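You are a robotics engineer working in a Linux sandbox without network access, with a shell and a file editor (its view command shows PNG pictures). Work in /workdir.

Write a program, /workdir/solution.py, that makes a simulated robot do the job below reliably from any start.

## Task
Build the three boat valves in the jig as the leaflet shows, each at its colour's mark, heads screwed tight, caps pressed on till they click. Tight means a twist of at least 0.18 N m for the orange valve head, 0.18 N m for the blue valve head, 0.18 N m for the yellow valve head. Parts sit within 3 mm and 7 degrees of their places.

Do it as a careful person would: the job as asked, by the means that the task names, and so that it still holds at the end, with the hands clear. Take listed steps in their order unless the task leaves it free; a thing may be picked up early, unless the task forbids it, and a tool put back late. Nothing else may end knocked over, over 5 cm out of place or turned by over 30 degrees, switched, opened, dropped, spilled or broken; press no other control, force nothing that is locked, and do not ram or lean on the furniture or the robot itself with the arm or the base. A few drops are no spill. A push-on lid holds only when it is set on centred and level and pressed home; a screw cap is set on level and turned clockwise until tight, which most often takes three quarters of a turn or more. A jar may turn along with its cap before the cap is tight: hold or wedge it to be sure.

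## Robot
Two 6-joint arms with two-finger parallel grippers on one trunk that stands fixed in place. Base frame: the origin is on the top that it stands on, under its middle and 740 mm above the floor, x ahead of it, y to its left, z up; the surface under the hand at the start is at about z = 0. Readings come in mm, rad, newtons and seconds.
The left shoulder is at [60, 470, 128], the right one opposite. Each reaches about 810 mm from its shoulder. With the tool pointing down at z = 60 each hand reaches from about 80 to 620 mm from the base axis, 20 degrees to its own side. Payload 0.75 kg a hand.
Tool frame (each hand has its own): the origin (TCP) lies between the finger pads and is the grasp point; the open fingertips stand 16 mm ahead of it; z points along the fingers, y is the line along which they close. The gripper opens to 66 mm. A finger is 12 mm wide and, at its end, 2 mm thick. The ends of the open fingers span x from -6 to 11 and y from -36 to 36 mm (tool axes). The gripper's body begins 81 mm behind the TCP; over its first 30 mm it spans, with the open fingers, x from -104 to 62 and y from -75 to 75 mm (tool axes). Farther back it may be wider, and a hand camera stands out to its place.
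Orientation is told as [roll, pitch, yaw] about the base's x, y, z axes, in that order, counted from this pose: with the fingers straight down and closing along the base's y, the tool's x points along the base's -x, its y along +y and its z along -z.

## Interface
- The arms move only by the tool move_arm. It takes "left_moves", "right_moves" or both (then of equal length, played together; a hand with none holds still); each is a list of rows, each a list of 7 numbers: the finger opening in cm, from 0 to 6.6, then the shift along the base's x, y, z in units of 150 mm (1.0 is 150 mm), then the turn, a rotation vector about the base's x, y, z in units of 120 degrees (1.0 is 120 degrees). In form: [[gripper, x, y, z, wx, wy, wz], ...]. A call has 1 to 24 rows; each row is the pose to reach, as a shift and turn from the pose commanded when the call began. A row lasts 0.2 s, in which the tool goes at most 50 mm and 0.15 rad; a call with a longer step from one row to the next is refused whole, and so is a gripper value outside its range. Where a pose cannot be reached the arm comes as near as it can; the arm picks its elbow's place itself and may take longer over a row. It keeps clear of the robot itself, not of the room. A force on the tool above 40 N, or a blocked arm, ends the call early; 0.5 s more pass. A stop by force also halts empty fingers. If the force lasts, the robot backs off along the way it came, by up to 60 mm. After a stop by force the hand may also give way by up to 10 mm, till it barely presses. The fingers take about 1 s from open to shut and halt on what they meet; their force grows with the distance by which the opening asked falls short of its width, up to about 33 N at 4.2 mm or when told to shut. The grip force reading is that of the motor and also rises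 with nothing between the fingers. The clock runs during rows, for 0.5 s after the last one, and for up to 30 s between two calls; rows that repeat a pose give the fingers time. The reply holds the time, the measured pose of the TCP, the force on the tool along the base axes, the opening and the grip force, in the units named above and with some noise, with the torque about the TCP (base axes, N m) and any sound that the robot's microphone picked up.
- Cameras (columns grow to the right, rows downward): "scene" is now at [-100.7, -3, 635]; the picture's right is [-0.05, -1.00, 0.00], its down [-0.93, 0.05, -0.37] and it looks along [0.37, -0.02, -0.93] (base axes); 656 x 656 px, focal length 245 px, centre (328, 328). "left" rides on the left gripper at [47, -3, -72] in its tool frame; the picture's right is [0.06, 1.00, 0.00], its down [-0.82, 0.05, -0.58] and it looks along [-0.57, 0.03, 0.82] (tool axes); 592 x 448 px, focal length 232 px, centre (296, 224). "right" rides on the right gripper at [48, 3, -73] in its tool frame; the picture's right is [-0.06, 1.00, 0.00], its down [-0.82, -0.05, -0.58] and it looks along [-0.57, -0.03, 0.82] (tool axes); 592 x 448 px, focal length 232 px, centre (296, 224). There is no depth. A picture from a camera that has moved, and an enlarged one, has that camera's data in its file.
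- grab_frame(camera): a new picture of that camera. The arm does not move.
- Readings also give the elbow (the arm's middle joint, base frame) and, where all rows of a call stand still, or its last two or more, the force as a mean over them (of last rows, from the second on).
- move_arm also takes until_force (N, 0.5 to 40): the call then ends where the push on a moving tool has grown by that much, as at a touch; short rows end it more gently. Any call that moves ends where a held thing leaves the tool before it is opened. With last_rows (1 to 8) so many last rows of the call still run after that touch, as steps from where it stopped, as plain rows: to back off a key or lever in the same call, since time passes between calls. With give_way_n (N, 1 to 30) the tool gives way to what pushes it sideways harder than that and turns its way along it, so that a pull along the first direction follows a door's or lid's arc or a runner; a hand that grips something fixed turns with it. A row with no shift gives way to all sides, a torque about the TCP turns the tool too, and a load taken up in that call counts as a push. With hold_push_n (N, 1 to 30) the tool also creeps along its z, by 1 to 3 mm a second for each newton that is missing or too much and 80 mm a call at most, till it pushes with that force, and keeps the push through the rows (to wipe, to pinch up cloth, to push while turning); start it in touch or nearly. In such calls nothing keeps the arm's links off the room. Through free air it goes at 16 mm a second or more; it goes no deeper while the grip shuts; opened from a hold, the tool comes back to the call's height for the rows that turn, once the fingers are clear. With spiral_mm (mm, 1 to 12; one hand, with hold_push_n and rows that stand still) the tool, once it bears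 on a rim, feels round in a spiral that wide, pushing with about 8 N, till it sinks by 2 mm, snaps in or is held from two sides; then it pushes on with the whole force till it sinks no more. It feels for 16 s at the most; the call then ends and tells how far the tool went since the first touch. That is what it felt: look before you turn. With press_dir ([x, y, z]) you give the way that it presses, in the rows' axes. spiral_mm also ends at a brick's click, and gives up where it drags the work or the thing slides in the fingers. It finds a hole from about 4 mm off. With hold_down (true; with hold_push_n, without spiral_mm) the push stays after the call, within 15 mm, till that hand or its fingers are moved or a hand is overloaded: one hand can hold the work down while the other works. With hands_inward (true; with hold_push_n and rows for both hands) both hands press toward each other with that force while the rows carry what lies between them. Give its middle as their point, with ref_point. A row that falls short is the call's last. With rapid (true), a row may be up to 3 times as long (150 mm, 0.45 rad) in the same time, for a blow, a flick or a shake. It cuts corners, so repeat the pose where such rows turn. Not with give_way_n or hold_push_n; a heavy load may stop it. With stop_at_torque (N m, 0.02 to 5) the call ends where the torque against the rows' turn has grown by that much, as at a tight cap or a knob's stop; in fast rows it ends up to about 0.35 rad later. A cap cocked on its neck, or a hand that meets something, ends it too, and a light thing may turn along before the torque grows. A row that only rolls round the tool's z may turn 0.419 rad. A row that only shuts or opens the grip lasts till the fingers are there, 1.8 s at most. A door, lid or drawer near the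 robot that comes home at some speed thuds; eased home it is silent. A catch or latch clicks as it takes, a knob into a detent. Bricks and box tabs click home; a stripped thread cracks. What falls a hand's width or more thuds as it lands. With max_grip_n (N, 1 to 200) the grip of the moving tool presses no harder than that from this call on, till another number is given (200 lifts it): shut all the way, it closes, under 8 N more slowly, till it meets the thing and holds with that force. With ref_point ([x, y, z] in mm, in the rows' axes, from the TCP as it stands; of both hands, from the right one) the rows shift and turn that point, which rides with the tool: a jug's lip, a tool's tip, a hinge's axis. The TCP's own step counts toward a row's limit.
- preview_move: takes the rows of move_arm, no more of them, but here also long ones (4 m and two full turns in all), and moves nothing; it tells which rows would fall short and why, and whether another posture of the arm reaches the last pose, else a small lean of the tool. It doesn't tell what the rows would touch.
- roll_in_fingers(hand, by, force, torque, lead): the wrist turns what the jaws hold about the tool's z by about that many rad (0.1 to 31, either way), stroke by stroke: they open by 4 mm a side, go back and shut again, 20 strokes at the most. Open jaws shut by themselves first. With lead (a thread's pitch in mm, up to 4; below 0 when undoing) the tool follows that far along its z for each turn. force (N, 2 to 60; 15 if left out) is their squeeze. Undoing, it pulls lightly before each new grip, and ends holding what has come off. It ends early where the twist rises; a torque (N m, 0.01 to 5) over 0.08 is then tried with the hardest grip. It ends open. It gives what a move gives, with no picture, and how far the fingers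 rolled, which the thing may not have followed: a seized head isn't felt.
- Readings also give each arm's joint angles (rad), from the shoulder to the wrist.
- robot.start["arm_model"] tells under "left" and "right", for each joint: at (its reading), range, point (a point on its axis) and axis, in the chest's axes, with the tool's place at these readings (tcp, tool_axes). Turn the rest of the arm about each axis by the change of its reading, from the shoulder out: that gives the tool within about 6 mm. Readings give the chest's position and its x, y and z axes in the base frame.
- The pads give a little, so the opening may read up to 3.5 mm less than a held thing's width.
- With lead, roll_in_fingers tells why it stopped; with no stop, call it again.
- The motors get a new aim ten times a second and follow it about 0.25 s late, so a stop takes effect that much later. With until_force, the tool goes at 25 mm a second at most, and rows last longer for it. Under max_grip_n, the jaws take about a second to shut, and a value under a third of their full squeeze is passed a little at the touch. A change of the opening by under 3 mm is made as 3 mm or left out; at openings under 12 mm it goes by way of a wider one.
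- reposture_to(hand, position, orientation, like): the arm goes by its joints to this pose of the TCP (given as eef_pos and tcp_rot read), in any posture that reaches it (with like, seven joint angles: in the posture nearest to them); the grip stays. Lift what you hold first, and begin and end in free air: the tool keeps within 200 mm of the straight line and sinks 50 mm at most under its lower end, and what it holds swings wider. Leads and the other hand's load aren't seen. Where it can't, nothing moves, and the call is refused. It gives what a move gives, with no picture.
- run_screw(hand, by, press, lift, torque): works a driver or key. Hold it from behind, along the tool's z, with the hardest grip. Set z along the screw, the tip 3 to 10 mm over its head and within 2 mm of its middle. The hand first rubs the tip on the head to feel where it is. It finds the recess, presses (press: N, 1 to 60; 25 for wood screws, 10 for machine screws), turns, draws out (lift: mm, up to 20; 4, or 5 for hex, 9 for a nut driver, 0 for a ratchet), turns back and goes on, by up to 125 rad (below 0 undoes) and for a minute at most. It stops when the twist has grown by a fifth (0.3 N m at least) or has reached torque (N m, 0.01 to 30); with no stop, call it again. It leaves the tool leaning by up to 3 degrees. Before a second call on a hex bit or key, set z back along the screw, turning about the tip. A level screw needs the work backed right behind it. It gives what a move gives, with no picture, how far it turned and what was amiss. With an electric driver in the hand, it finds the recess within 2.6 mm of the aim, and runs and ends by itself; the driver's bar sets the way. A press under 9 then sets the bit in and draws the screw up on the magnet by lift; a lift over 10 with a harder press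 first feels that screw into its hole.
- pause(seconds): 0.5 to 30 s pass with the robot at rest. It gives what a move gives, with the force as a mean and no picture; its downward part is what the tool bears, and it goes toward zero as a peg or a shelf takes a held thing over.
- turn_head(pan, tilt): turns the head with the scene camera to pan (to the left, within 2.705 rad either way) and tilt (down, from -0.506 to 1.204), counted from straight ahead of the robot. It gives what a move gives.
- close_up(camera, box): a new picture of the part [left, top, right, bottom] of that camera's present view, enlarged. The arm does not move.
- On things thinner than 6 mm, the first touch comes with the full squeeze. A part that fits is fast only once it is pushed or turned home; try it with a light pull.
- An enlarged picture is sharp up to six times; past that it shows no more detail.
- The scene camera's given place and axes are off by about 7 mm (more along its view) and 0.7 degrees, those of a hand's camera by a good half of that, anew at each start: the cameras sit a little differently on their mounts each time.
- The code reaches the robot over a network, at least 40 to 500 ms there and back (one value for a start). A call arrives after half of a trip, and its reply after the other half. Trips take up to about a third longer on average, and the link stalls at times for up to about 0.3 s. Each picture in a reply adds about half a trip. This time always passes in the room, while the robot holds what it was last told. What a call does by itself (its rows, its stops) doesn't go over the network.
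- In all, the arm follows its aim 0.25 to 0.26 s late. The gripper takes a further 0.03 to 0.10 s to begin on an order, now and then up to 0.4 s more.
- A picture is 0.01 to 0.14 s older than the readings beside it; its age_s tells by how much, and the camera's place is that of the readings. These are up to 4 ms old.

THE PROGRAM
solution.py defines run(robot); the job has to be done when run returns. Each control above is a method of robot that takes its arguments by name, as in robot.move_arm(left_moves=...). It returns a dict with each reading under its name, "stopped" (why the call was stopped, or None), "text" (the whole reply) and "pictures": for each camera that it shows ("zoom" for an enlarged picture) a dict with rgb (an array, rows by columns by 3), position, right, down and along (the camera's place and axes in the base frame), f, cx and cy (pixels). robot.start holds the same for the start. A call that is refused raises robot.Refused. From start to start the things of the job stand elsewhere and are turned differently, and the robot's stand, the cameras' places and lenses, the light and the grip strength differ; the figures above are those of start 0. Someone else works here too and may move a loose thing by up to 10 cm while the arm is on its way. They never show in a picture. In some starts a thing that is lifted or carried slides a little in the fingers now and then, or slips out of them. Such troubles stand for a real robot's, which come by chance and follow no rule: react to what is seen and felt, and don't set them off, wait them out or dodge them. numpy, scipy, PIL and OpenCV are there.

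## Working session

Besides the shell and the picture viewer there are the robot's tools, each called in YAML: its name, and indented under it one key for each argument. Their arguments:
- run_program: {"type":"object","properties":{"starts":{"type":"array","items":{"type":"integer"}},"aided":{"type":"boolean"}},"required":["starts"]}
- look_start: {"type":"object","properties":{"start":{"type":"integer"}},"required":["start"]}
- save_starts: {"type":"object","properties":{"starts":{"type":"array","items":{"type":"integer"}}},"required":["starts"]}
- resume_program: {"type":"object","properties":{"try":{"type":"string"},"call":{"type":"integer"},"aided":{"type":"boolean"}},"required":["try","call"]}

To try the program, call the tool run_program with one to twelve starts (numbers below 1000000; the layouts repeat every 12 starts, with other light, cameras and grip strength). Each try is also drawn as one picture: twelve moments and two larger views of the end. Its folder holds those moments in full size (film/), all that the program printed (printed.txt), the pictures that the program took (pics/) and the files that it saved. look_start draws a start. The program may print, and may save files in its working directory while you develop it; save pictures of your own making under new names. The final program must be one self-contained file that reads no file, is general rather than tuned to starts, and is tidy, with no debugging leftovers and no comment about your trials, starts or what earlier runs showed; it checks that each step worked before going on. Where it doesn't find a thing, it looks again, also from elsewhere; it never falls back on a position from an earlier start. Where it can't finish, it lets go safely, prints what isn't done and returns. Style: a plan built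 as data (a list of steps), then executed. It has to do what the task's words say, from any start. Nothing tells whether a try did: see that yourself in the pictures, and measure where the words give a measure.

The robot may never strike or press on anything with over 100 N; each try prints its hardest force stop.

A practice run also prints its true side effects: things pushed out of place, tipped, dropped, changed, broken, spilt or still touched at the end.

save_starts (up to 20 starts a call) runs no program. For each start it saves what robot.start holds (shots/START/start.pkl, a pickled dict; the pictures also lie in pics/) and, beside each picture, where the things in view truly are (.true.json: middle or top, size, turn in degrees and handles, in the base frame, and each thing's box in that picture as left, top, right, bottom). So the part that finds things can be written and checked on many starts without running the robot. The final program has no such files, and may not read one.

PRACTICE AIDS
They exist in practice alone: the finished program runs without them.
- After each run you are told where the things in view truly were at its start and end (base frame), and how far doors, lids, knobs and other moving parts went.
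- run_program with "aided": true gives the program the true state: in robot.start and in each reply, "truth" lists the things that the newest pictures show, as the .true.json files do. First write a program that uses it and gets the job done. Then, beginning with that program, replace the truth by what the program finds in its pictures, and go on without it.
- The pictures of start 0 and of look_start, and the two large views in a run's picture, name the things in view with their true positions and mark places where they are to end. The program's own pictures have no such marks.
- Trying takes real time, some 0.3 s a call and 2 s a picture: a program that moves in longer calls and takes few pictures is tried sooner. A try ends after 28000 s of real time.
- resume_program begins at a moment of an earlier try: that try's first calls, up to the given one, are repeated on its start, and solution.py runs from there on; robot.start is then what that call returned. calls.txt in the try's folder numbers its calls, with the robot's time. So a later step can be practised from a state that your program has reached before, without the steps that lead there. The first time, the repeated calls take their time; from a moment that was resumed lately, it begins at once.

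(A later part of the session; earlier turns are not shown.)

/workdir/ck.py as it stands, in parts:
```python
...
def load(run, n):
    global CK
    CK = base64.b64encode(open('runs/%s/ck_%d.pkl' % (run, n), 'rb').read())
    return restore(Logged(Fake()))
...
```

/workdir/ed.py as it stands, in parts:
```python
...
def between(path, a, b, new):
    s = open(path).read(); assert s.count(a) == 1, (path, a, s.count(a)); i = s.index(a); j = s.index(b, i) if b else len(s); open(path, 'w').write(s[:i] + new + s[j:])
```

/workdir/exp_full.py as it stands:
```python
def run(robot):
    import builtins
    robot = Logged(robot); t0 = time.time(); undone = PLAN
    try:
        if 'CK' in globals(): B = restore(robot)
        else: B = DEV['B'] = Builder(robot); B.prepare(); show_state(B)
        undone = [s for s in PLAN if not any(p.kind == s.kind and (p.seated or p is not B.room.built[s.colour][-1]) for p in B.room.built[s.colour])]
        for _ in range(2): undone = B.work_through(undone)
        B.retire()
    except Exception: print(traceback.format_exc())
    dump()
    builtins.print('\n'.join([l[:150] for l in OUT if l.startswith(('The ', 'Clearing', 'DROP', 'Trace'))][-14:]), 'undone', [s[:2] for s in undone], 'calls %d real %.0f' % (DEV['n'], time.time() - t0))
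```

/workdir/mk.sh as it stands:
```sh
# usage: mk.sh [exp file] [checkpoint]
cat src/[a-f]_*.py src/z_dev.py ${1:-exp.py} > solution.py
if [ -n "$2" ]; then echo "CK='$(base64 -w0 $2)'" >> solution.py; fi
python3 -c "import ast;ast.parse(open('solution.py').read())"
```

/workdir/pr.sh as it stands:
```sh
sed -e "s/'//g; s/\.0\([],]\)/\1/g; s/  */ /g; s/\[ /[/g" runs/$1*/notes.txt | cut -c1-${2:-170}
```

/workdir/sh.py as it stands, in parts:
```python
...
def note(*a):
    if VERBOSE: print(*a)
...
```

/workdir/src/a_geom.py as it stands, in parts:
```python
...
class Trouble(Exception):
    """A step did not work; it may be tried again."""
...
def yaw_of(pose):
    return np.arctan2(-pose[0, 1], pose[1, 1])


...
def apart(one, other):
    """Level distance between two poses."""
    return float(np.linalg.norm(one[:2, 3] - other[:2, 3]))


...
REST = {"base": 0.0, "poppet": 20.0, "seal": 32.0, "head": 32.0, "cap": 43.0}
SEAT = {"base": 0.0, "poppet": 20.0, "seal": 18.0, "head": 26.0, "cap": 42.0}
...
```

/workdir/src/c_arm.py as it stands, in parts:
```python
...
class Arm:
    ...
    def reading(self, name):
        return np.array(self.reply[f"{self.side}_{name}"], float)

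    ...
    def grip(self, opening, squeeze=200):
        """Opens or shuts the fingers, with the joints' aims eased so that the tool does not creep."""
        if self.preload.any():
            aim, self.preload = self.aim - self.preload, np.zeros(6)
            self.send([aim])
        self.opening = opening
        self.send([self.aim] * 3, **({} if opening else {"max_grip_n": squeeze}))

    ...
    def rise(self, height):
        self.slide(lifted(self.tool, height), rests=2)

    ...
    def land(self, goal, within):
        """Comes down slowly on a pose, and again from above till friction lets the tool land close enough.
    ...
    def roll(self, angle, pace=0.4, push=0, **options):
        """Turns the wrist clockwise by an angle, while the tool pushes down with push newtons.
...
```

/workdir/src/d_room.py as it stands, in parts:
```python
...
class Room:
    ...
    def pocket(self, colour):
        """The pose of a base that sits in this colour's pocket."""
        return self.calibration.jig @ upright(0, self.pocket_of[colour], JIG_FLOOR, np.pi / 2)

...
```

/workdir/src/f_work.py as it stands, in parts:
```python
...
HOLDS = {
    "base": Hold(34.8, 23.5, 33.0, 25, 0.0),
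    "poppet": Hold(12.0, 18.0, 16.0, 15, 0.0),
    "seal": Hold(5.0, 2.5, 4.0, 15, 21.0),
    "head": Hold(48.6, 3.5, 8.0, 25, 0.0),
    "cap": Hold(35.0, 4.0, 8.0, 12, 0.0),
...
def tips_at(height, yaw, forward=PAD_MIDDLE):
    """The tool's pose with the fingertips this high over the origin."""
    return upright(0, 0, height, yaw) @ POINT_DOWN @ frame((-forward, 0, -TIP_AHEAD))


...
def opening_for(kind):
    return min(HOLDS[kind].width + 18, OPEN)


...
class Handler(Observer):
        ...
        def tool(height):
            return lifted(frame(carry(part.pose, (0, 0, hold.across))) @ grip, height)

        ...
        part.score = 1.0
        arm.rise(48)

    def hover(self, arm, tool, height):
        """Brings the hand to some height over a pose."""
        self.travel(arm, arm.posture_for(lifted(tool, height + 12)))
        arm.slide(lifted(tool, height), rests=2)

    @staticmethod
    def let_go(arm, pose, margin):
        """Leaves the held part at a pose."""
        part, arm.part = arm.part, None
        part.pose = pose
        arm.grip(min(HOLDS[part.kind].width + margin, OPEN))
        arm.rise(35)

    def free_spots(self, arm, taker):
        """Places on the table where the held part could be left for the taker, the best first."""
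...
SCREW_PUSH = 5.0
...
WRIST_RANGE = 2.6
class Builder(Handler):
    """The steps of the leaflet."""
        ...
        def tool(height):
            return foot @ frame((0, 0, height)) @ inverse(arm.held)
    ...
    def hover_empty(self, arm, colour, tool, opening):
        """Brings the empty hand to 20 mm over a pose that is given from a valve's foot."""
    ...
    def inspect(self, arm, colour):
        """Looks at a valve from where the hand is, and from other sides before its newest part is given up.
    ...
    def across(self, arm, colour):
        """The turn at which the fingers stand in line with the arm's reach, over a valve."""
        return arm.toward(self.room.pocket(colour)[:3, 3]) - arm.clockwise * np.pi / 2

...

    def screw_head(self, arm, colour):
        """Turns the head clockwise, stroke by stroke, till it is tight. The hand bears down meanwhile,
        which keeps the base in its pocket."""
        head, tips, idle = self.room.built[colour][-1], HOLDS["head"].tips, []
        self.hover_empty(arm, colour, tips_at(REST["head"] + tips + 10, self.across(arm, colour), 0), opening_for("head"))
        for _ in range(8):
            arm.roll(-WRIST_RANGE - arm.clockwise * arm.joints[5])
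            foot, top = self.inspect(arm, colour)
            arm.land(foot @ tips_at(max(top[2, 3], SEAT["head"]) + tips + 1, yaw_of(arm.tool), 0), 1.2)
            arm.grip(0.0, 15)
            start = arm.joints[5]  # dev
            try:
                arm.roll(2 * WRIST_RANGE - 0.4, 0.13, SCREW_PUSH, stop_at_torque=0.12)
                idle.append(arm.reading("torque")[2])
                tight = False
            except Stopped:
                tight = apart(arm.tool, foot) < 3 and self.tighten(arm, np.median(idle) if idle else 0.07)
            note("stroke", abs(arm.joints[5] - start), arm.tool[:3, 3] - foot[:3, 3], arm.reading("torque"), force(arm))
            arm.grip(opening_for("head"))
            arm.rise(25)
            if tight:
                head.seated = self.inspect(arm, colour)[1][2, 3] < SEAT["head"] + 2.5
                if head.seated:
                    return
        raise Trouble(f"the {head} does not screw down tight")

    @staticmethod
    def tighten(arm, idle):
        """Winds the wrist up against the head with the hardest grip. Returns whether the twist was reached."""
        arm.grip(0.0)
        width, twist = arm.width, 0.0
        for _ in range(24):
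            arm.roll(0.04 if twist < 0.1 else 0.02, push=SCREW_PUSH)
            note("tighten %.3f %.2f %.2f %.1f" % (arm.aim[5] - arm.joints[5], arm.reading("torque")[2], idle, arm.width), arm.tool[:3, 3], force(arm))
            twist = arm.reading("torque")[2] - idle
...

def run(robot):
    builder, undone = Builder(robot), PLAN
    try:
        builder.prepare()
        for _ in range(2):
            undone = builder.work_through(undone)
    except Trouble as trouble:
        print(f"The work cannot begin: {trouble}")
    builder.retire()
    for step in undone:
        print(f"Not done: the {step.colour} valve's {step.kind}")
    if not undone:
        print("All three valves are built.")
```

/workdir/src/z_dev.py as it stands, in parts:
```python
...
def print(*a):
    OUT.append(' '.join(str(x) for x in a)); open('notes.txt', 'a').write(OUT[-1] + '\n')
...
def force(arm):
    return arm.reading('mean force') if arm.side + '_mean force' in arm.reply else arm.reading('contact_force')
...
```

```bash
cd /workdir && cat > e1_.py <<'EOF'
from ed import *
between('src/f_work.py', '    def screw_head(self, arm, colour):', '    @staticmethod\n    def tighten', '''    def screw_head(self, arm, colour):
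        """Turns the head clockwise, stroke by stroke, till it is tight. The hand bears down meanwhile,
        which keeps the base in its pocket. A hand that is thrown off centre takes a new grip to tighten."""
        head, tips, idle, snug = self.room.built[colour][-1], HOLDS["head"].tips, [], False
        start = tips_at(REST["head"] + tips + 10, self.across(arm, colour), 0)
        self.hover_empty(arm, colour, start, opening_for("head"))
        for _ in range(8):
            arm.roll(-WRIST_RANGE - arm.clockwise * arm.joints[5])
            foot, top = self.inspect(arm, colour)
            arm.land(foot @ tips_at(max(top[2, 3], SEAT["head"]) + tips + 1, yaw_of(arm.tool), 0), 1.2)
            start = arm.joints[5]  # dev
            snug, tight = snug or self.run_down(arm, idle), False
            if snug and apart(arm.tool, foot) < 3:
                snug, tight = False, self.tighten(arm, np.median(idle or [0.07]))
            note("stroke", abs(arm.joints[5] - start), arm.tool[:3, 3] - foot[:3, 3], arm.reading("torque"), force(arm))
            arm.grip(opening_for("head"))
            arm.rise(25)
            head.seated = tight and self.inspect(arm, colour)[1][2, 3] < SEAT["head"] + 2.5
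            if head.seated:
                return
        raise Trouble(f"the {head} does not screw down tight")

    @staticmethod
    def run_down(arm, idle):
        """One stroke with a light grip. Returns whether the head resists; if not, notes the idle twist."""
        arm.grip(0.0, 15)
        try:
            arm.roll(2 * WRIST_RANGE - 0.4, 0.13, SCREW_PUSH, stop_at_torque=0.12)
        except Stopped:
            return True
        idle.append(arm.reading("torque")[2])
        return False

''')
s = open('exp_drop.py').read()
s = s[:s.index('def run(robot):')] + '''_carry_out = Builder.carry_out
def carry_out_dropping(self, step):
    if 'rng' not in DEV: DEV['rng'] = np.random.default_rng(int(abs(self.calibration.state).sum() * 1000))
    DEV['drop'] = DEV['rng'].random() < {'base': 0.2, 'poppet': 0.3, 'seal': 0.6, 'head': 0.3, 'cap': 0.3}[step.kind]
    return _carry_out(self, step)
Builder.carry_out = carry_out_dropping
''' + open('exp_full.py').read()
open('exp_drop.py', 'w').write(s)
EOF
python3 e1_.py && rm e1_.py && cat ed.py && sed -n '/def screw_head/,/def prepare/p' src/f_work.py | head -70 && sh mk.sh exp_drop.py
```

```text
def sub(path, old, new):
    s = open(path).read(); assert s.count(old) == 1, (path, old[:60], s.count(old)); open(path, 'w').write(s.replace(old, new))
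def between(path, a, b, new):
    s = open(path).read(); assert s.count(a) == 1, (path, a, s.count(a)); i = s.index(a); j = s.index(b, i) if b else len(s); open(path, 'w').write(s[:i] + new + s[j:])
    def screw_head(self, arm, colour):
        """Turns the head clockwise, stroke by stroke, till it is tight. The hand bears down meanwhile,
        which keeps the base in its pocket. A hand that is thrown off centre takes a new grip to tighten."""
        head, tips, idle, snug = self.room.built[colour][-1], HOLDS["head"].tips, [], False
        start = tips_at(REST["head"] + tips + 10, self.across(arm, colour), 0)
        self.hover_empty(arm, colour, start, opening_for("head"))
        for _ in range(8):
            arm.roll(-WRIST_RANGE - arm.clockwise * arm.joints[5])
            foot, top = self.inspect(arm, colour)
            arm.land(foot @ tips_at(max(top[2, 3], SEAT["head"]) + tips + 1, yaw_of(arm.tool), 0), 1.2)
            start = arm.joints[5]  # dev
            snug, tight = snug or self.run_down(arm, idle), False
            if snug and apart(arm.tool, foot) < 3:
                snug, tight = False, self.tighten(arm, np.median(idle or [0.07]))
            note("stroke", abs(arm.joints[5] - start), arm.tool[:3, 3] - foot[:3, 3], arm.reading("torque"), force(arm))
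            arm.grip(opening_for("head"))
            arm.rise(25)
            head.seated = tight and self.inspect(arm, colour)[1][2, 3] < SEAT["head"] + 2.5
            if head.seated:
                return
        raise Trouble(f"the {head} does not screw down tight")

    @staticmethod
    def run_down(arm, idle):
        """One stroke with a light grip. Returns whether the head resists; if not, notes the idle twist."""
        arm.grip(0.0, 15)
        try:
            arm.roll(2 * WRIST_RANGE - 0.4, 0.13, SCREW_PUSH, stop_at_torque=0.12)
        except Stopped:
            return True
        idle.append(arm.reading("torque")[2])
        return False

    @staticmethod
    def tighten(arm, idle):
        """Winds the wrist up against the head with the hardest grip. Returns whether the twist was reached."""
        arm.grip(0.0)
        width, twist = arm.width, 0.0
        for _ in range(24):
            arm.roll(0.04 if twist < 0.1 else 0.02, push=SCREW_PUSH)
            note("tighten %.3f %.2f %.2f %.1f" % (arm.aim[5] - arm.joints[5], arm.reading("torque")[2], idle, arm.width), arm.tool[:3, 3], force(arm))
            twist = arm.reading("torque")[2] - idle
            if twist > TWIST or arm.width < width - 0.8 or arm.clockwise * arm.joints[5] > WRIST_RANGE + 0.3:
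                break
        arm.roll(-abs(arm.aim[5] - arm.joints[5]))
        return twist > TWIST

    def prepare(self):
```

run_program:
  starts: [1,2,4,6,8,11]
  aided: true

```text
start 1: the program ran to its end; ended at 1932 s after 1374 calls; force stops 0; side effects: none; picture: runs/034_start1/film.png
truly, at the start (base frame, mm): orange valve base middle [181.0, 94.0, 17.0], turned 12.0 degrees; white poppet middle [413.0, 131.0, 13.0], turned -43.0 degrees; black seal middle [360.0, 285.0, 4.0], turned 55.0 degrees; blue valve base middle [532.0, 446.0, 17.0], turned 129.0 degrees; white poppet middle [431.0, 204.0, 13.0], turned -2.0 degrees; black seal middle [375.0, 47.0, 4.0], turned -4.0 degrees; yellow valve base middle [227.0, 264.0, 17.0], turned 141.0 degrees; white poppet middle [343.0, 401.0, 13.0], turned -50.0 degrees; black seal middle [265.0, 361.0, 4.0], turned -143.0 degrees; orange valve head middle [381.0, -145.0, 14.0], turned -168.0 degrees; orange dust cap middle [251.0, -276.0, 8.0], turned 128.0 degrees; blue valve head middle [112.0, -260.0, 14.0], turned 113.0 degrees; blue dust cap middle [320.0, -331.0, 8.0], turned 118.0 degrees; yellow valve head middle [168.0, -182.0, 14.0], turned -100.0 degrees; yellow dust cap middle [159.0, -347.0, 8.0], turned -61.0 degrees; leaflet middle [630.0, -6.0, 133.0], turned -91.0 degrees
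truly, at the end (base frame, mm): orange valve base middle [270.0, 95.0, 30.0], turned -90.0 degrees; white poppet middle [270.0, -96.0, 46.0], turned -19.0 degrees; blue valve base middle [269.0, 0.0, 30.0], turned 90.0 degrees; black seal middle [270.0, -96.0, 35.0], turned 71.0 degrees; yellow valve base middle [270.0, -96.0, 30.0], turned 90.0 degrees; black seal middle [270.0, 95.0, 35.0], turned -173.0 degrees; orange valve head middle [270.0, 95.0, 53.0], turned 170.0 degrees; orange dust cap middle [270.0, 95.0, 63.0], turned 173.0 degrees; blue valve head middle [269.0, 0.0, 53.0], turned 111.0 degrees; blue dust cap middle [269.0, 0.0, 63.0], turned -127.0 degrees; yellow valve head middle [270.0, -96.0, 53.0], turned -119.0 degrees; yellow dust cap middle [270.0, -96.0, 63.0], turned -59.0 degrees
DROP 363 black seal [278. 314.  58.] off 164 [([265.0, 353.0, 4.0], 0)]
The orange valve's seal, attempt 1: dropped on purpose
DROP 450 black seal [326.  83.  69.] off 6 [([356.0, 129.0, 4.0], 0)]
The blue valve's seal, attempt 1: dropped on purpose
DROP 577 black seal [390. -41.  65.] off 68 [([392.0, -5.0, 4.0], 0)]
The yellow valve's seal, attempt 1: dropped on purpose
The blue valve's head, attempt 1: the blue head is not where it was
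The blue valve's head, attempt 2: the blue valve does not look as it should
DROP 1173 blue cap [268.   4.  88.] off -53 [([319.0, -12.0, 28.0], 0)]
The blue valve's cap, attempt 1: dropped on purpose
The blue valve's cap, attempt 2: the blue cap is not where it was set
DROP 1313 yellow cap [ 244. -183.   90.] off 38 [([218.0, -247.0, 8.0], 0)]
The yellow valve's cap, attempt 1: dropped on purpose undone [] calls 1374 real 1952

start 2: the program ran to its end; ended at 2405 s after 1739 calls; force stops 0; side effects: none; picture: runs/034_start2/film.png
truly, at the start (base frame, mm): orange valve base middle [382.0, 276.0, 17.0], turned -100.0 degrees; white poppet middle [399.0, 415.0, 13.0], turned 161.0 degrees; black seal middle [91.0, -32.0, 4.0], turned 149.0 degrees; blue valve base middle [383.0, -41.0, 17.0], turned -83.0 degrees; white poppet middle [234.0, 326.0, 13.0], turned -1.0 degrees; black seal middle [204.0, 264.0, 4.0], turned -75.0 degrees; yellow valve base middle [358.0, 77.0, 17.0], turned 100.0 degrees; white poppet middle [141.0, 133.0, 13.0], turned -99.0 degrees; black seal middle [203.0, 485.0, 4.0], turned 132.0 degrees; orange valve head middle [412.0, -151.0, 14.0], turned -31.0 degrees; orange dust cap middle [360.0, -398.0, 8.0], turned 108.0 degrees; blue valve head middle [191.0, -181.0, 14.0], turned 107.0 degrees; blue dust cap middle [587.0, -304.0, 8.0], turned 35.0 degrees; yellow valve head middle [420.0, -252.0, 14.0], turned -90.0 degrees; yellow dust cap middle [164.0, -334.0, 8.0], turned -152.0 degrees; leaflet middle [602.0, -10.0, 133.0], turned -84.0 degrees
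truly, at the end (base frame, mm): orange valve base middle [270.0, 95.0, 30.0], turned 89.0 degrees; white poppet middle [271.0, -96.0, 46.0], turned 87.0 degrees; black seal middle [280.0, -5.0, 43.0], turned 118.0 degrees; blue valve base middle [270.0, -1.0, 30.0], turned -90.0 degrees; yellow valve base middle [271.0, -95.0, 30.0], turned 90.0 degrees; white poppet middle [273.0, -2.0, 48.0], turned -112.0 degrees; black seal middle [154.0, -57.0, 4.0], turned -82.0 degrees; orange valve head middle [270.0, 95.0, 53.0], turned -53.0 degrees; orange dust cap middle [270.0, 95.0, 63.0], turned -173.0 degrees; blue valve head middle [191.0, -181.0, 14.0], turned 107.0 degrees; blue dust cap middle [587.0, -304.0, 8.0], turned 35.0 degrees; yellow valve head middle [420.0, -252.0, 14.0], turned -90.0 degrees; yellow dust cap middle [164.0, -334.0, 8.0], turned -152.0 degrees
The blue valve's seal, attempt 7: the black seal cannot be reached
The blue valve's seal, attempt 8: the black seal cannot be reached
The blue valve's seal, attempt 9: the black seal cannot be reached
The blue valve's seal, attempt 10: the black seal cannot be reached
The yellow valve's seal, attempt 1: the black seal cannot be reached
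The yellow valve's seal, attempt 2: the black seal cannot be reached
The yellow valve's seal, attempt 3: the black seal cannot be reached
The yellow valve's seal, attempt 4: the black seal cannot be reached
The yellow valve's seal, attempt 5: the black seal cannot be reached
The yellow valve's seal, attempt 6: the black seal cannot be reached
The yellow valve's seal, attempt 7: the black seal cannot be reached
The yellow valve's seal, attempt 8: the black seal cannot be reached
The yellow valve's seal, attempt 9: the black seal cannot be reached
The yellow valve's seal, attempt 10: the black seal cannot be reached undone [('seal', 'blue'), ('seal', 'yellow'), ('head', 'blue'), ('head', 'yellow'), ('cap', 'blue'), ('cap', 'yellow')] calls 1739 real 2134

start 4: the program ran to its end; ended at 2664 s after 1601 calls; force stops 0; side effects: none; picture: runs/034_start4/film.png
truly, at the start (base frame, mm): orange valve base middle [442.0, 187.0, 17.0], turned -1.0 degrees; white poppet middle [110.0, 292.0, 13.0], turned 70.0 degrees; black seal middle [174.0, 85.0, 4.0], turned 11.0 degrees; blue valve base middle [358.0, -36.0, 17.0], turned 179.0 degrees; white poppet middle [278.0, 323.0, 13.0], turned 178.0 degrees; black seal middle [447.0, 286.0, 4.0], turned -169.0 degrees; yellow valve base middle [200.0, 486.0, 17.0], turned -115.0 degrees; white poppet middle [440.0, 83.0, 13.0], turned 108.0 degrees; black seal middle [559.0, 421.0, 4.0], turned -139.0 degrees; orange valve head middle [380.0, -122.0, 14.0], turned -73.0 degrees; orange dust cap middle [322.0, -267.0, 8.0], turned 89.0 degrees; blue valve head middle [90.0, -72.0, 14.0], turned 66.0 degrees; blue dust cap middle [482.0, -223.0, 8.0], turned 145.0 degrees; yellow valve head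 middle [187.0, -21.0, 14.0], turned -11.0 degrees; yellow dust cap middle [200.0, -188.0, 8.0], turned -134.0 degrees; leaflet middle [605.0, 52.0, 133.0], turned -88.0 degrees
truly, at the end (base frame, mm): orange valve base middle [271.0, 144.0, 30.0], turned 90.0 degrees; black seal middle [270.0, 144.0, 35.0], turned 42.0 degrees; blue valve base middle [270.0, 50.0, 30.0], turned 89.0 degrees; black seal middle [270.0, 50.0, 35.0], turned -144.0 degrees; yellow valve base middle [271.0, -45.0, 30.0], turned 90.0 degrees; white poppet middle [271.0, -45.0, 46.0], turned 99.0 degrees; black seal middle [270.0, -45.0, 35.0], turned 144.0 degrees; orange valve head middle [271.0, 144.0, 53.0], turned -80.0 degrees; orange dust cap middle [271.0, 144.0, 63.0], turned -96.0 degrees; blue valve head middle [270.0, 50.0, 53.0], turned 102.0 degrees; blue dust cap middle [270.0, 50.0, 63.0], turned -73.0 degrees; yellow valve head middle [271.0, -45.0, 53.0], turned 41.0 degrees; yellow dust cap middle [271.0, -45.0, 63.0], turned -135.0 degrees
The blue valve's base, attempt 1: the left hand was stopped: stopped in row 4 (left hand): the held thing left the tool; the commanded pose is now the
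DROP 206 yellow base [292. 215.  74.] off 22 [([296.0, 264.0, 17.0], 0)]
The yellow valve's base, attempt 1: dropped on purpose
DROP 294 white poppet [140. 253.  57.] off 82 [([116.0, 288.0, 13.0], 0)]
The orange valve's poppet, attempt 1: dropped on purpose
DROP 360 white poppet [305. 122.  74.] off -23 [([269.0, 146.0, 46.0], 0)]
The blue valve's poppet, attempt 1: dropped on purpose
The orange valve's seal, attempt 1: the left hand was stopped: stopped in row 10 (left hand): the held thing left the tool; the commanded pose is now 
The orange valve's seal, attempt 2: the black seal is not where it was set
DROP 1281 orange cap [238. -61.  80.] off -17 [([324.0, -267.0, 70.0], 0)]
The orange valve's cap, attempt 1: dropped on purpose
The orange valve's cap, attempt 2: the orange cap is not where it was
The orange valve's cap, attempt 3: the orange cap is not where it was undone [] calls 1601 real 2307

start 6: the program ran to its end; ended at 2190 s after 1451 calls; force stops 0; side effects: none; picture: runs/034_start6/film.png
truly, at the start (base frame, mm): orange valve base middle [162.0, -8.0, 17.0], turned 168.0 degrees; white poppet middle [93.0, 50.0, 13.0], turned -37.0 degrees; black seal middle [218.0, 313.0, 4.0], turned 16.0 degrees; blue valve base middle [363.0, 84.0, 17.0], turned -155.0 degrees; white poppet middle [444.0, 42.0, 13.0], turned -129.0 degrees; black seal middle [290.0, 469.0, 4.0], turned -115.0 degrees; yellow valve base middle [157.0, 227.0, 17.0], turned 176.0 degrees; white poppet middle [489.0, 325.0, 13.0], turned -138.0 degrees; black seal middle [429.0, 366.0, 4.0], turned -92.0 degrees; orange valve head middle [397.0, -51.0, 14.0], turned 42.0 degrees; orange dust cap middle [279.0, -303.0, 8.0], turned -80.0 degrees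; blue valve head middle [77.0, -120.0, 14.0], turned -69.0 degrees; blue dust cap middle [463.0, -301.0, 8.0], turned 121.0 degrees; yellow valve head middle [216.0, -262.0, 14.0], turned -88.0 degrees; yellow dust cap middle [365.0, -341.0, 8.0], turned 101.0 degrees; leaflet middle [621.0, 26.0, 133.0], turned -93.0 degrees
truly, at the end (base frame, mm): orange valve base middle [270.0, 95.0, 30.0], turned 90.0 degrees; black seal middle [269.0, 95.0, 35.0], turned 0.0 degrees; blue valve base middle [270.0, -1.0, 30.0], turned -90.0 degrees; white poppet middle [270.0, -1.0, 46.0], turned 21.0 degrees; black seal middle [270.0, -96.0, 35.0], turned 68.0 degrees; yellow valve base middle [270.0, -96.0, 30.0], turned 90.0 degrees; black seal middle [269.0, 0.0, 35.0], turned -156.0 degrees; orange valve head middle [270.0, 95.0, 53.0], turned 37.0 degrees; orange dust cap middle [270.0, 95.0, 63.0], turned -34.0 degrees; blue valve head middle [270.0, -1.0, 53.0], turned -76.0 degrees; blue dust cap middle [270.0, -1.0, 63.0], turned 164.0 degrees; yellow valve head middle [270.0, -96.0, 53.0], turned -92.0 degrees; yellow dust cap middle [270.0, -96.0, 63.0], turned 60.0 degrees
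The yellow valve's base, attempt 1: the yellow base is not where it was
DROP 278 white poppet [275.   2.  71.] off -51 [([270.0, 96.0, 46.0], 0)]
The blue valve's poppet, attempt 1: dropped on purpose
The blue valve's poppet, attempt 2: the white poppet is not where it was set
DROP 542 black seal [273.   2.  59.] off -53 [([285.0, 17.0, 39.0], 46)]
The blue valve's seal, attempt 1: dropped on purpose
The blue valve's seal, attempt 2: the black seal is not where it was set
DROP 691 black seal [344. 130.  77.] off 20 [([370.0, 146.0, 4.0], 0)]
The yellow valve's seal, attempt 1: dropped on purpose
DROP 1046 yellow head [ 257. -164.   63.] off 18 [([254.0, -234.0, 14.0], 0)]
The yellow valve's head, attempt 1: dropped on purpose
DROP 1300 yellow cap [ 294. -113.   86.] off -32 [([293.0, -245.0, 8.0], 180)]
The yellow valve's cap, attempt 1: dropped on purpose
The yellow valve's cap, attempt 2: the yellow cap is not where it was undone [] calls 1451 real 2018

start 8: the program ran to its end; ended at 2467 s after 1568 calls; force stops 0; side effects: none; picture: runs/034_start8/film.png
truly, at the start (base frame, mm): orange valve base middle [381.0, 403.0, 17.0], turned 173.0 degrees; white poppet middle [296.0, 124.0, 13.0], turned -118.0 degrees; black seal middle [-43.0, 215.0, 4.0], turned -61.0 degrees; blue valve base middle [146.0, 114.0, 17.0], turned 141.0 degrees; white poppet middle [140.0, 243.0, 13.0], turned 97.0 degrees; black seal middle [225.0, 415.0, 4.0], turned 92.0 degrees; yellow valve base middle [307.0, -88.0, 17.0], turned 176.0 degrees; white poppet middle [201.0, 343.0, 13.0], turned -19.0 degrees; black seal middle [413.0, 213.0, 4.0], turned 21.0 degrees; orange valve head middle [323.0, -263.0, 14.0], turned -159.0 degrees; orange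 dust cap middle [193.0, -502.0, 8.0], turned -56.0 degrees; blue valve head middle [58.0, -265.0, 14.0], turned -152.0 degrees; blue dust cap middle [228.0, -321.0, 8.0], turned -101.0 degrees; yellow valve head middle [142.0, -308.0, 14.0], turned -103.0 degrees; yellow dust cap middle [190.0, -384.0, 8.0], turned -4.0 degrees; leaflet middle [508.0, -144.0, 133.0], turned -82.0 degrees
truly, at the end (base frame, mm): orange valve base middle [170.0, -5.0, 30.0], turned 90.0 degrees; blue valve base middle [170.0, -101.0, 30.0], turned 90.0 degrees; black seal middle [169.0, -195.0, 48.0], turned 48.0 degrees; yellow valve base middle [170.0, -191.0, 34.0], turned 90.0 degrees; white poppet middle [170.0, -194.0, 49.0], turned -136.0 degrees; orange valve head middle [170.0, -5.0, 53.0], turned -136.0 degrees; orange dust cap middle [170.0, -5.0, 63.0], turned 34.0 degrees; blue valve head middle [170.0, -101.0, 53.0], turned -173.0 degrees; blue dust cap middle [170.0, -101.0, 63.0], turned -70.0 degrees; yellow valve head middle [142.0, -308.0, 14.0], turned -103.0 degrees; yellow dust cap middle [190.0, -384.0, 8.0], turned -4.0 degrees; leaflet middle [508.0, -144.0, 133.0], turned -82.0 degrees
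The yellow valve's seal, attempt 7: the black seal cannot be reached
The yellow valve's seal, attempt 8: the black seal cannot be reached
The yellow valve's seal, attempt 9: the black seal cannot be reached
The yellow valve's seal, attempt 10: the black seal cannot be reached
The yellow valve's seal, attempt 1: the black seal cannot be reached
The yellow valve's seal, attempt 2: the black seal cannot be reached
The yellow valve's seal, attempt 3: the black seal cannot be reached
The yellow valve's seal, attempt 4: the black seal cannot be reached
The yellow valve's seal, attempt 5: the black seal cannot be reached
The yellow valve's seal, attempt 6: the black seal cannot be reached
The yellow valve's seal, attempt 7: the black seal cannot be reached
The yellow valve's seal, attempt 8: the black seal cannot be reached
The yellow valve's seal, attempt 9: the black seal cannot be reached
The yellow valve's seal, attempt 10: the black seal cannot be reached undone [('seal', 'yellow'), ('head', 'yellow'), ('cap', 'yellow')] calls 1568 real 2170

start 11: the program ran to its end; ended at 2241 s after 1590 calls; force stops 0; side effects: none; picture: runs/034_start11/film.png
truly, at the start (base frame, mm): orange valve base middle [127.0, 47.0, 17.0], turned -125.0 degrees; white poppet middle [421.0, 204.0, 13.0], turned -28.0 degrees; black seal middle [442.0, 363.0, 4.0], turned 101.0 degrees; blue valve base middle [358.0, 120.0, 17.0], turned 101.0 degrees; white poppet middle [302.0, 227.0, 13.0], turned -67.0 degrees; black seal middle [587.0, 336.0, 4.0], turned 11.0 degrees; yellow valve base middle [155.0, 155.0, 17.0], turned 85.0 degrees; white poppet middle [443.0, 436.0, 13.0], turned 69.0 degrees; black seal middle [182.0, 378.0, 4.0], turned -120.0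 degrees; orange valve head middle [367.0, -102.0, 14.0], turned -158.0 degrees; orange dust cap middle [289.0, -195.0, 8.0], turned 70.0 degrees; blue valve head middle [106.0, -271.0, 14.0], turned -114.0 degrees; blue dust cap middle [427.0, -237.0, 8.0], turned -61.0 degrees; yellow valve head middle [208.0, -178.0, 14.0], turned -114.0 degrees; yellow dust cap middle [226.0, -338.0, 8.0], turned 134.0 degrees; leaflet middle [629.0, 53.0, 133.0], turned -91.0 degrees
truly, at the end (base frame, mm): orange valve base middle [270.0, 95.0, 30.0], turned -90.0 degrees; white poppet middle [269.0, -2.0, 46.0], turned -44.0 degrees; black seal middle [270.0, -1.0, 35.0], turned 21.0 degrees; blue valve base middle [269.0, -1.0, 30.0], turned 90.0 degrees; black seal middle [269.0, -96.0, 35.0], turned 90.0 degrees; yellow valve base middle [269.0, -96.0, 30.0], turned 90.0 degrees; black seal middle [270.0, 96.0, 35.0], turned -135.0 degrees; orange valve head middle [270.0, 95.0, 53.0], turned -151.0 degrees; orange dust cap middle [270.0, 95.0, 63.0], turned 103.0 degrees; blue valve head middle [269.0, -1.0, 53.0], turned -138.0 degrees; blue dust cap middle [269.0, -1.0, 63.0], turned -31.0 degrees; yellow valve head middle [269.0, -96.0, 53.0], turned -117.0 degrees; yellow dust cap middle [269.0, -96.0, 63.0], turned 140.0 degrees
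The yellow valve's base, attempt 2: the yellow base does not go into place
The yellow valve's base, attempt 3: the yellow base does not go into place
DROP 414 white poppet [395. 189.  79.] off 70 [([356.0, 201.0, 9.0], 106)]
The yellow valve's poppet, attempt 1: dropped on purpose
The blue valve's seal, attempt 1: the black seal has slid in the fingers
DROP 859 orange head [279. -78.  96.] off -44 [([341.0, -104.0, 24.0], 32)]
The orange valve's head, attempt 1: dropped on purpose
The orange valve's head, attempt 2: the orange head is not where it was
The orange valve's head, attempt 3: the left hand was stopped: stopped in row 4 (left hand): the held thing left the tool; the commanded pose is now t
The yellow valve's head, attempt 1: the right hand was stopped: stopped in row 4 (right hand): the held thing left the tool; the commanded pose is now
DROP 1429 yellow cap [270. -96.  90.] off -53 [([320.0, -173.0, 8.0], 180)]
The yellow valve's cap, attempt 1: dropped on purpose
The yellow valve's cap, attempt 2: the yellow cap is not where it was set
The yellow valve's cap, attempt 3: the yellow cap is not where it was undone [] calls 1590 real 2093
```

```bash
cd /workdir && grep -n "^The \|^DROP\|=====" runs/034_start8/notes.txt | cut -c1-170 | head -40; echo; grep -n "^The \|^DROP\|=====" runs/034_start2/notes.txt | cut -c1-170 | head -32
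```

```text
39:[42] ===== base orange
55:DROP 60 orange base [246.  45.  79.] off 27 [([295.0, 76.0, 17.0], 0)]
56:The orange valve's base, attempt 1: dropped on purpose
85:[105] ===== base blue
128:[171] ===== base yellow
150:The yellow valve's base, attempt 1: the yellow base does not go into place
179:The yellow valve's base, attempt 2: the yellow base does not go into place
193:The yellow valve's base, attempt 3: the yellow base is not where it was
224:[334] ===== poppet orange
255:[375] ===== poppet blue
275:DROP 421 white poppet [286. -86. 100.] off 67 [([266.0, -78.0, 13.0], 0)]
276:The blue valve's poppet, attempt 1: dropped on purpose
310:[474] ===== poppet yellow
327:DROP 494 white poppet [253. 248.  75.] off 201 [([251.0, 359.0, 9.0], 106)]
328:The yellow valve's poppet, attempt 1: dropped on purpose
383:[586] ===== seal orange
408:DROP 618 black seal [163.  -6.  71.] off -50 [([169.0, -4.0, 46.0], 14)]
409:The orange valve's seal, attempt 1: dropped on purpose
437:[660] ===== seal blue
452:DROP 681 black seal [419. 204. 130.] off 200 [([404.0, 203.0, 4.0], 0)]
453:The blue valve's seal, attempt 1: dropped on purpose
528:[831] ===== seal yellow
543:DROP 853 black seal [323.  74.  42.] off 104 [([331.0, 131.0, 4.0], 0)]
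544:The yellow valve's seal, attempt 1: dropped on purpose
607:The yellow valve's seal, attempt 2: the black seal is not where it was set
615:The yellow valve's seal, attempt 3: the black seal cannot be reached
623:The yellow valve's seal, attempt 4: the black seal cannot be reached
631:The yellow valve's seal, attempt 5: the black seal cannot be reached
639:The yellow valve's seal, attempt 6: the black seal cannot be reached
647:The yellow valve's seal, attempt 7: the black seal cannot be reached
655:The yellow valve's seal, attempt 8: the black seal cannot be reached
663:The yellow valve's seal, attempt 9: the black seal cannot be reached
671:The yellow valve's seal, attempt 10: the black seal cannot be reached
672:[1066] ===== head orange
736:[1179] ===== head blue
797:[1296] ===== head yellow
798:[1296] ===== cap orange
847:[1389] ===== cap blue
880:[1437] ===== cap yellow
881:[1437] ===== seal yellow

41:[43] ===== base orange
56:DROP 60 orange base [304. 130.  48.] off -17 [([350.0, 168.0, 17.0], 0)]
57:The orange valve's base, attempt 1: dropped on purpose
86:[103] ===== base blue
113:[145] ===== base yellow
156:[214] ===== poppet orange
187:[250] ===== poppet blue
194:The blue valve's poppet, attempt 1: the white poppet is not where it was
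212:DROP 288 white poppet [253.  16.  73.] off -38 [([270.0, 94.0, 46.0], 0)]
213:The blue valve's poppet, attempt 2: dropped on purpose
268:[373] ===== poppet yellow
316:[448] ===== seal orange
331:DROP 470 black seal [315. 169.  67.] off 22 [([326.0, 218.0, 4.0], 0)]
332:The orange valve's seal, attempt 1: dropped on purpose
375:[549] ===== seal blue
389:DROP 570 black seal [270.  -1.  72.] off -52 [([278.0, -4.0, 45.0], 34)]
390:The blue valve's seal, attempt 1: dropped on purpose
413:The blue valve's seal, attempt 2: the black seal is not where it was set
421:The blue valve's seal, attempt 3: the black seal cannot be reached
429:The blue valve's seal, attempt 4: the black seal cannot be reached
437:The blue valve's seal, attempt 5: the black seal cannot be reached
445:The blue valve's seal, attempt 6: the black seal cannot be reached
453:The blue valve's seal, attempt 7: the black seal cannot be reached
461:The blue valve's seal, attempt 8: the black seal cannot be reached
469:The blue valve's seal, attempt 9: the black seal cannot be reached
477:The blue valve's seal, attempt 10: the black seal cannot be reached
478:[697] ===== seal yellow
486:The yellow valve's seal, attempt 1: the black seal cannot be reached
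494:The yellow valve's seal, attempt 2: the black seal cannot be reached
502:The yellow valve's seal, attempt 3: the black seal cannot be reached
510:The yellow valve's seal, attempt 4: the black seal cannot be reached
518:The yellow valve's seal, attempt 5: the black seal cannot be reached
```

```bash
cd /workdir && sh pr.sh 034_start8 210 | sed -n '545,615p' | grep -v "preview\|travel\|survey\|patches\|#.* jig\|jig off"; echo ------; sh pr.sh 034_start2 210 | sed -n '389,421p' | grep -v "preview\|travel\|survey\|patches\|#.* jig\|jig off"
```

```text
[860] fetch black seal right False slant 24
[863] #130 0.74 black seal sup 0.98 n 114 [323.95 133.91 -0.69] yaw 0.0 tilt 1.1 TRUE [331, 131, 4] yaw 75.0 tilt 0 err [-7. 2.97 -0.69]
[865] #131 0.80 black seal sup 0.98 n 107 [323.73 134.26 -0.37] yaw 0.0 tilt 1.2 TRUE [331, 131, 4] yaw 75.0 tilt 0 err [-7.2 3.32 -0.37]
[870] press 5.5/0/-1/0.9 4.6/0/-1/0.3 1.7/0/-0/0.2 -0.6/0/1/0.6
[872] gripped 5.6 14.0
[873] #132 held black seal sup 0.94 n 81 [324.39 134.22 -0.27] yaw 0.0 tilt 0.3 TRUE [332, 130, 4] yaw 73.0 tilt 1 err [-7.59 4.23 -0.27]
[873] held change [-1.37 -0.78 -0.03 -0.29 0.13 0.13] 5.6
[873] tips [17.3 -10.45 3.44]
[876] spot [300. -90.] 2.091309789151873e-06
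[885] press 9.6/0/0/1.6 6.9/0/-1/0.9 6.0/0/0/1.9 4.5/0/0/1.5 3.4/1/2/0.8 3.3/3/9/0.9
[890] fetch black seal right True slant 0
[892] #133 0.88 black seal sup 0.99 n 100 [300.2 -93.18 -1.16] yaw -0.0 tilt 1.1 TRUE [306, -95, 4] yaw 73.0 tilt 0 err [-5.83 1.89 -1.16]
[894] #134 0.76 black seal sup 0.93 n 102 [300.15 -92.93 -0.54] yaw -0.0 tilt 1.2 TRUE [306, -95, 4] yaw 73.0 tilt 0 err [-5.88 2.15 -0.54]
[896] press -0.8/0/-2/1.6
[898] gripped 5.2 16.5
[899] #135 held black seal sup 0.88 n 86 [300.07 -95.85 -0.27] yaw -0.1 tilt 0.4 TRUE [306, -98, 4] yaw 83.0 tilt 0 err [-5.94 2.18 -0.27]
[899] held change [1.3 -0.76 -0.08 0.02 0.2 0. ] 5.2
[899] tips [20.23 -0.67 2.01]
[904] #136 held black seal sup 0.91 n 85 [165.86 -197.21 60.84] yaw -30.4 tilt 0.5 TRUE [170, -198, 66] yaw 52.0 tilt 0 err [-4.15 0.82 -1.16]
[904] held change [-0.06 0.03 0.37 0. -0.06 -0. ] 5.2
[904] #138 yellow base sup 0.66 n 77 [165.54 -194.64 13.35] yaw 88.9 tilt 0.2 TRUE [170, -196, 30] yaw 90.0 tilt 0 err [-4.4 1.33 0.35]
[904] base off [-0.09 0.35 0.01 0.01 -0. -1.12]
[910] press 4.8/0/-2/1.3 2.8/0/-1/0.2 2.6/0/-2/0.2 2.1/0/-0/0.6 0.1/0/1/0.3
[914] press 4.5/0/1/0.7 3.6/0/0/0.4 2.1/0/0/0.6 0.2/0/-2/0.6
[914] set black seal 0.2444419097611643
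[920] #140 yellow base sup 0.94 n 36 [166.25 -194.67 13.77] yaw 89.0 tilt 0.3 TRUE [170, -196, 30] yaw 90.0 tilt 0 err [-3.72 1.4 0.77]
[920] base off [0.24 -0.22 0. -0. -0. -1.06]
[920] #141 top black seal sup 0.74 n 91 [166.03 -195.21 40.93] yaw 89.6 tilt 23.9 TRUE [169, -197, 44] yaw 50.0 tilt 22 err [-3.54 0.28 0.59]
[920] top [-0.66 0.25 27.16] [(seal, [169, -197, 44], 50, 22), (base, [170, -196, 30], 90, 0), (poppet, [170, -196, 46], -137, 0)]
[920] seal [-1.42 -3.72] 34.45686221811789 0.26067866561281305
[924] press 2.6/0/-1/1.1 1.3/0/-0/0.1 -0.1/0/-2/0.2
[946] press 19.1/0/-1/0.5 17.5/0/-0/0.6 17.3/0/-0/0.8 16.7/0/2/0.8 16.3/2/5/0.7 15.9/5/5/0.6 15.0/6/7/0.6 14.2/8/6/1.0 13.8/10/6/1.4 12.8/12/7/1.4 12.3/14/8/1.5 11.8/16/8/1.5 11.0/18/11/1.5 10.7/20/11/1.5 10.6/
[947] pushed black seal -2.0646882714938 False
[951] #143 yellow base sup 0.46 n 37 [168.89 -192.79 13.67] yaw 89.9 tilt 0.2 TRUE [170, -191, 65] yaw 90.0 tilt 11 err [-1.09 -1.73 -34.33]
[951] base off [2.91 1.49 -0.01 -0. -0. -0.21]
[951] #144 top black seal sup 0.20 n 82 [168.94 -192.45 39.83] yaw 91.5 tilt 22.2 TRUE [169, -195, 81] yaw 47.0 tilt 28 err [0.27 1.08 -37.47]
[951] top [0.24 -0.03 26.16] [(seal, [169, -195, 81], 47, 28), (base, [170, -191, 65], 90, 11), (poppet, [170, -195, 81], -137, 11)]
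[954] #146 yellow base sup 0.27 n 44 [165.04 -195.56 13.86] yaw 90.3 tilt 0.3 TRUE [170, -191, 34] yaw 90.0 tilt 8 err [-4.94 -4.48 -3.14]
[954] base off [-1.42 -0.98 0. 0. 0. 0.39]
[958] #148 yellow base sup 0.00 n 46 [164.5 -194.28 13.92] yaw 90.1 tilt 0.4 TRUE [170, -191, 34] yaw 90.0 tilt 8 err [-5.4 -3.25 -3.08]
[958] base off [-0.97 0.53 0. -0. -0. 0.08]
The yellow valves seal, attempt 2: the black seal is not where it was set
[972] lying 30 [(112, [166, -195, 46], 33, np.float64(0.6), np.float64(0.71), True)]
[972] #149 lying black seal sup 1.00 n 0 [166.48 -193.2 43.06] yaw -93.4 tilt 33.3 TRUE [169, -195, 48] yaw 48.0 tilt 32 err [-2.92 -0.36 -1.6 ]
The yellow valves seal, attempt 3: the black seal cannot be reached
------
DROP 570 black seal [270. -1. 72.] off -52 [([278, -4, 45], 34)]
The blue valves seal, attempt 1: dropped on purpose
[579] #102 blue base sup 0.97 n 40 [269.08 -0.09 13.49] yaw 89.5 tilt 0.2 TRUE [271, 0, 30] yaw -91.0 tilt 0 err [-1.96 -0.08 0.49]
[579] base off [0.76 -0.13 0. 0. -0. -0.87]
[579] #103 top black seal sup 0.32 n 73 [268.95 -0.13 35.87] yaw 89.6 tilt 6.8 TRUE [278, -4, 45] yaw 120.0 tilt 34 err [-8.59 3.74 -5.16]
[579] top [-0.06 0.07 22.38] [(seal, [278, -4, 45], 120, 34), (base, [271, 0, 30], -91, 0), (poppet, [271, -1, 46], -109, 0)]
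[582] #105 blue base sup 0.87 n 46 [269.37 -0.38 13.49] yaw 90.3 tilt 0.2 TRUE [271, 0, 30] yaw -91.0 tilt 0 err [-1.64 -0.32 0.49]
[582] base off [0.52 -0.45 -0. 0. -0. -0.1 ]
[582] #106 top black seal sup 0.34 n 95 [268.98 0.04 41.68] yaw 91.2 tilt 16.1 TRUE [278, -4, 45] yaw 120.0 tilt 34 err [-9.94 4.66 0.52]
[582] top [0.32 0.37 28.19] [(seal, [278, -4, 45], 120, 34), (base, [271, 0, 30], -91, 0), (poppet, [271, -1, 46], -109, 0)]
[586] #108 blue base sup 1.00 n 37 [269.24 -0.19 13.55] yaw 90.2 tilt 0.2 TRUE [271, 0, 30] yaw -91.0 tilt 0 err [-1.76 -0.14 0.55]
[586] base off [0.81 0.03 -0. -0. -0. -0.06]
[586] #109 top black seal sup 0.30 n 104 [268.91 0.19 41.63] yaw 91.4 tilt 14.9 TRUE [278, -4, 45] yaw 120.0 tilt 34 err [-10.1 4.39 0.5 ]
[586] top [0.29 0.33 28.08] [(seal, [278, -4, 45], 120, 34), (base, [271, 0, 30], -91, 0), (poppet, [271, -1, 46], -109, 0)]
The blue valves seal, attempt 2: the black seal is not where it was set
[600] lying 30 [(175, [277, -4, 45], 36, np.float64(0.65), np.float64(0.89), True)]
[600] #110 lying black seal sup 1.00 n 0 [274.9 -3.39 41.85] yaw 13.9 tilt 36.0 TRUE [278, -4, 45] yaw 120.0 tilt 34 err [-0.96 -0.37 0.09]
The blue valves seal, attempt 3: the black seal cannot be reached
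```

```bash
cd /workdir && cat hist.py; grep "^\[946\] press" runs/034_start8/notes.txt; cat > /tmp/h2.py <<'EOF'
import pickle,sys,numpy as np
L=pickle.load(open(f'runs/{sys.argv[1]}/log.pkl','rb'))
a,b=int(sys.argv[2]),int(sys.argv[3]); s=sys.argv[4]; near=np.array(eval(sys.argv[5]))
for e in L:
    r=e['reply']
    if a<=e['n']<=b and s+'_eef_pos' in r:
        T=[(t['name'].split()[-1][:4],[int(x) for x in t['centre']],t['tilt']) for t in r.get('truth') or [] if np.hypot(*(np.array(t['centre'][:2])-near))<30 and 'poppet' not in t['name']]
        print(e['n'],r[s+'_eef_pos'],r[s+'_grip_width'],r[s+'_grip_force'],r[s+'_contact_force'],r.get('heard') or '',str(T).replace("'",''))
EOF
python3 /tmp/h2.py 034_start8 920 953 right "(170,-196)" | cut -c1-200
```

```text
import pickle, sys, numpy as np
run, a, b, side = sys.argv[1], int(sys.argv[2]), int(sys.argv[3]), sys.argv[4]
near = np.array([float(sys.argv[5]), float(sys.argv[6])])
L = pickle.load(open('runs/%s/log.pkl' % run, 'rb'))
for e in L:
    r = e['reply']
    if a <= e['n'] <= b and side + '_eef_pos' in r:
        rows = e['args'].get(side + '_moves')
        last = np.round(np.array(rows[-1]) * [10, 150, 150, 150, 120, 120, 120], 1).tolist() if rows else ''
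        T = r.get('truth') or []
        print(e['n'], '%.1f' % r['time'], len(rows or []), last, '|', r[side + '_eef_pos'], r[side + '_grip_width'], r[side + '_contact_force'], r[side + '_torque'][2], 'j6 %.3f' % r[side + '_joint angles'][6], r.get('heard') or '',
              [(t['name'].split()[-1][0], t['centre'], int(t['yaw']), t['tilt']) for t in T if np.hypot(*(np.array(t['centre'][:2]) - near)) < 35 and t['name'].split()[-1] in sys.argv[7:]])
[946] press 19.1/0/-1/0.5 17.5/0/-0/0.6 17.3/0/-0/0.8 16.7/0/2/0.8 16.3/2/5/0.7 15.9/5/5/0.6 15.0/6/7/0.6 14.2/8/6/1.0 13.8/10/6/1.4 12.8/12/7/1.4 12.3/14/8/1.5 11.8/16/8/1.5 11.0/18/11/1.5 10.7/20/11/1.5 10.6/24/13/1.4 10.4/26/14/1.4 10.2/29/16/1.3 10.1/33/16/1.2 8.6/33/13/0.5 6.1/30/12/0.4 0.6/21/8/3.9 -2.1/18/11/3.0
921 [172.3, -196.4, 81.7] 39.2 0.0 [0.1, 0.6, 1.8]  [(seal, [169, -197, 44], 22), (base, [170, -196, 30], 0)]
922 [171.9, -196.9, 78.0] 39.2 0.1 [-1.1, -0.9, 0.4]  [(seal, [169, -197, 44], 22), (base, [170, -196, 30], 0)]
923 [172.1, -195.9, 76.7] 39.2 0.1 [-0.7, -0.2, 1.4]  [(seal, [169, -197, 44], 22), (base, [170, -196, 30], 0)]
924 [172.1, -196.0, 75.3] 39.2 0.1 [1.2, 2.1, -0.1]  [(seal, [169, -197, 44], 22), (base, [170, -196, 30], 0)]
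925 [172.3, -195.5, 74.3] 39.2 0.1 [-0.4, 1.0, 0.9]  [(seal, [169, -197, 44], 22), (base, [170, -196, 30], 0)]
926 [172.3, -195.4, 72.7] 39.6 0.4 [0.3, 0.1, 1.0]  [(seal, [169, -197, 44], 22), (base, [170, -196, 30], 0)]
927 [172.4, -195.2, 72.5] 39.6 0.4 [0.8, 0.4, 1.3]  [(seal, [169, -197, 44], 22), (base, [170, -196, 30], 0)]
928 [172.5, -195.3, 71.9] 39.6 1.3 [0.8, 3.2, 3.1]  [(seal, [169, -197, 44], 22), (base, [170, -196, 30], 0)]
929 [172.3, -195.3, 71.5] 39.8 1.4 [1.0, 2.3, 6.1]  [(seal, [169, -197, 44], 22), (base, [170, -196, 30], 0)]
930 [172.2, -195.4, 71.1] 40.2 2.4 [0.5, 4.1, 6.2]  [(seal, [169, -197, 44], 21), (base, [170, -196, 30], 0)]
931 [172.2, -195.4, 70.2] 40.8 3.5 [1.5, 5.0, 8.7]  [(seal, [169, -197, 45], 18), (base, [170, -196, 30], 0)]
932 [172.1, -195.0, 69.4] 40.8 3.6 [1.3, 6.1, 7.5]  [(seal, [169, -197, 45], 16), (base, [169, -196, 30], 0)]
933 [172.1, -194.6, 69.0] 40.2 2.4 [2.0, 6.3, 8.0]  [(seal, [169, -197, 45], 16), (base, [169, -196, 30], 0)]
934 [172.2, -194.6, 68.0] 40.6 3.1 [2.6, 8.9, 8.3]  [(seal, [169, -197, 46], 13), (base, [169, -196, 30], 0)]
935 [172.3, -194.5, 67.5] 40.8 4.5 [3.3, 7.7, 9.5]  [(seal, [169, -197, 47], 10), (base, [169, -196, 30], 0)]
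936 [172.3, -194.5, 67.0] 41.2 5.6 [2.3, 9.8, 9.2]  [(seal, [169, -197, 47], 7), (base, [169, -196, 30], 0)]
937 [172.3, -194.5, 66.2] 41.2 5.1 [3.8, 10.2, 12.9]  [(seal, [169, -197, 47], 7), (base, [169, -196, 30], 0)]
938 [172.2, -194.5, 65.9] 41.2 4.8 [3.9, 12.2, 12.4]  [(seal, [169, -197, 47], 8), (base, [169, -196, 30], 0)]
939 [172.2, -194.6, 65.8] 41.2 4.7 [5.0, 13.0, 14.6]  [(seal, [169, -197, 47], 8), (base, [169, -196, 30], 0)]
940 [172.3, -194.6, 65.6] 41.2 5.2 [4.9, 14.9, 15.5]  [(seal, [168, -197, 47], 9), (base, [169, -196, 30], 0)]
941 [172.2, -194.7, 65.4] 41.2 4.8 [4.7, 15.1, 17.0]  [(seal, [168, -198, 47], 9), (base, [169, -196, 30], 0)]
942 [172.2, -194.8, 65.3] 41.2 5.0 [3.8, 15.6, 17.4]  [(seal, [168, -198, 47], 10), (base, [169, -196, 30], 0)]
943 [172.2, -195.5, 63.8] 41.6 6.8 [4.4, 16.1, 14.5]  [(seal, [168, -198, 47], 13), (base, [169, -196, 31], 1)]
944 [171.8, -196.2, 61.3] 41.6 6.2 [4.6, 16.3, 13.7]  [(seal, [168, -199, 46], 19), (base, [169, -196, 31], 2)]
945 [171.4, -199.8, 55.7] 41.6 6.2 [3.8, 14.7, 9.8]  [(seal, [168, -200, 46], 28), (base, [169, -197, 32], 5)]
946 [171.2, -198.8, 53.1] 41.8 10.9 [1.1, 8.7, 12.3]  [(seal, [168, -199, 45], 27), (base, [169, -196, 31], 3)]
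947 [171.3, -198.8, 53.1] 41.8 10.5 [1.6, 7.5, 5.3]  [(seal, [168, -199, 45], 27), (base, [169, -196, 31], 3)]
948 [170.8, -203.9, 87.2] 41.8 10.9 [0.3, 0.3, -3.1]  [(seal, [167, -204, 79], 27), (base, [168, -200, 64], 10)]
949 [174.1, -195.7, 101.2] 41.8 11.0 [-0.2, -0.2, -3.3]  [(seal, [171, -196, 93], 29), (base, [172, -192, 78], 11)]
950 [172.9, -194.7, 89.2] 41.8 11.0 [0.6, -0.3, 0.9]  [(seal, [169, -195, 81], 28), (base, [170, -191, 66], 11)]
952 [170.8, -197.7, 106.1] 49.8 0.1 [-0.3, -0.2, -3.1]  [(seal, [169, -195, 48], 32), (base, [170, -191, 34], 8)]
953 [170.6, -196.7, 91.7] 49.8 0.0 [0.2, 0.4, 2.2]  [(seal, [169, -195, 48], 32), (base, [170, -191, 34], 8)]
```

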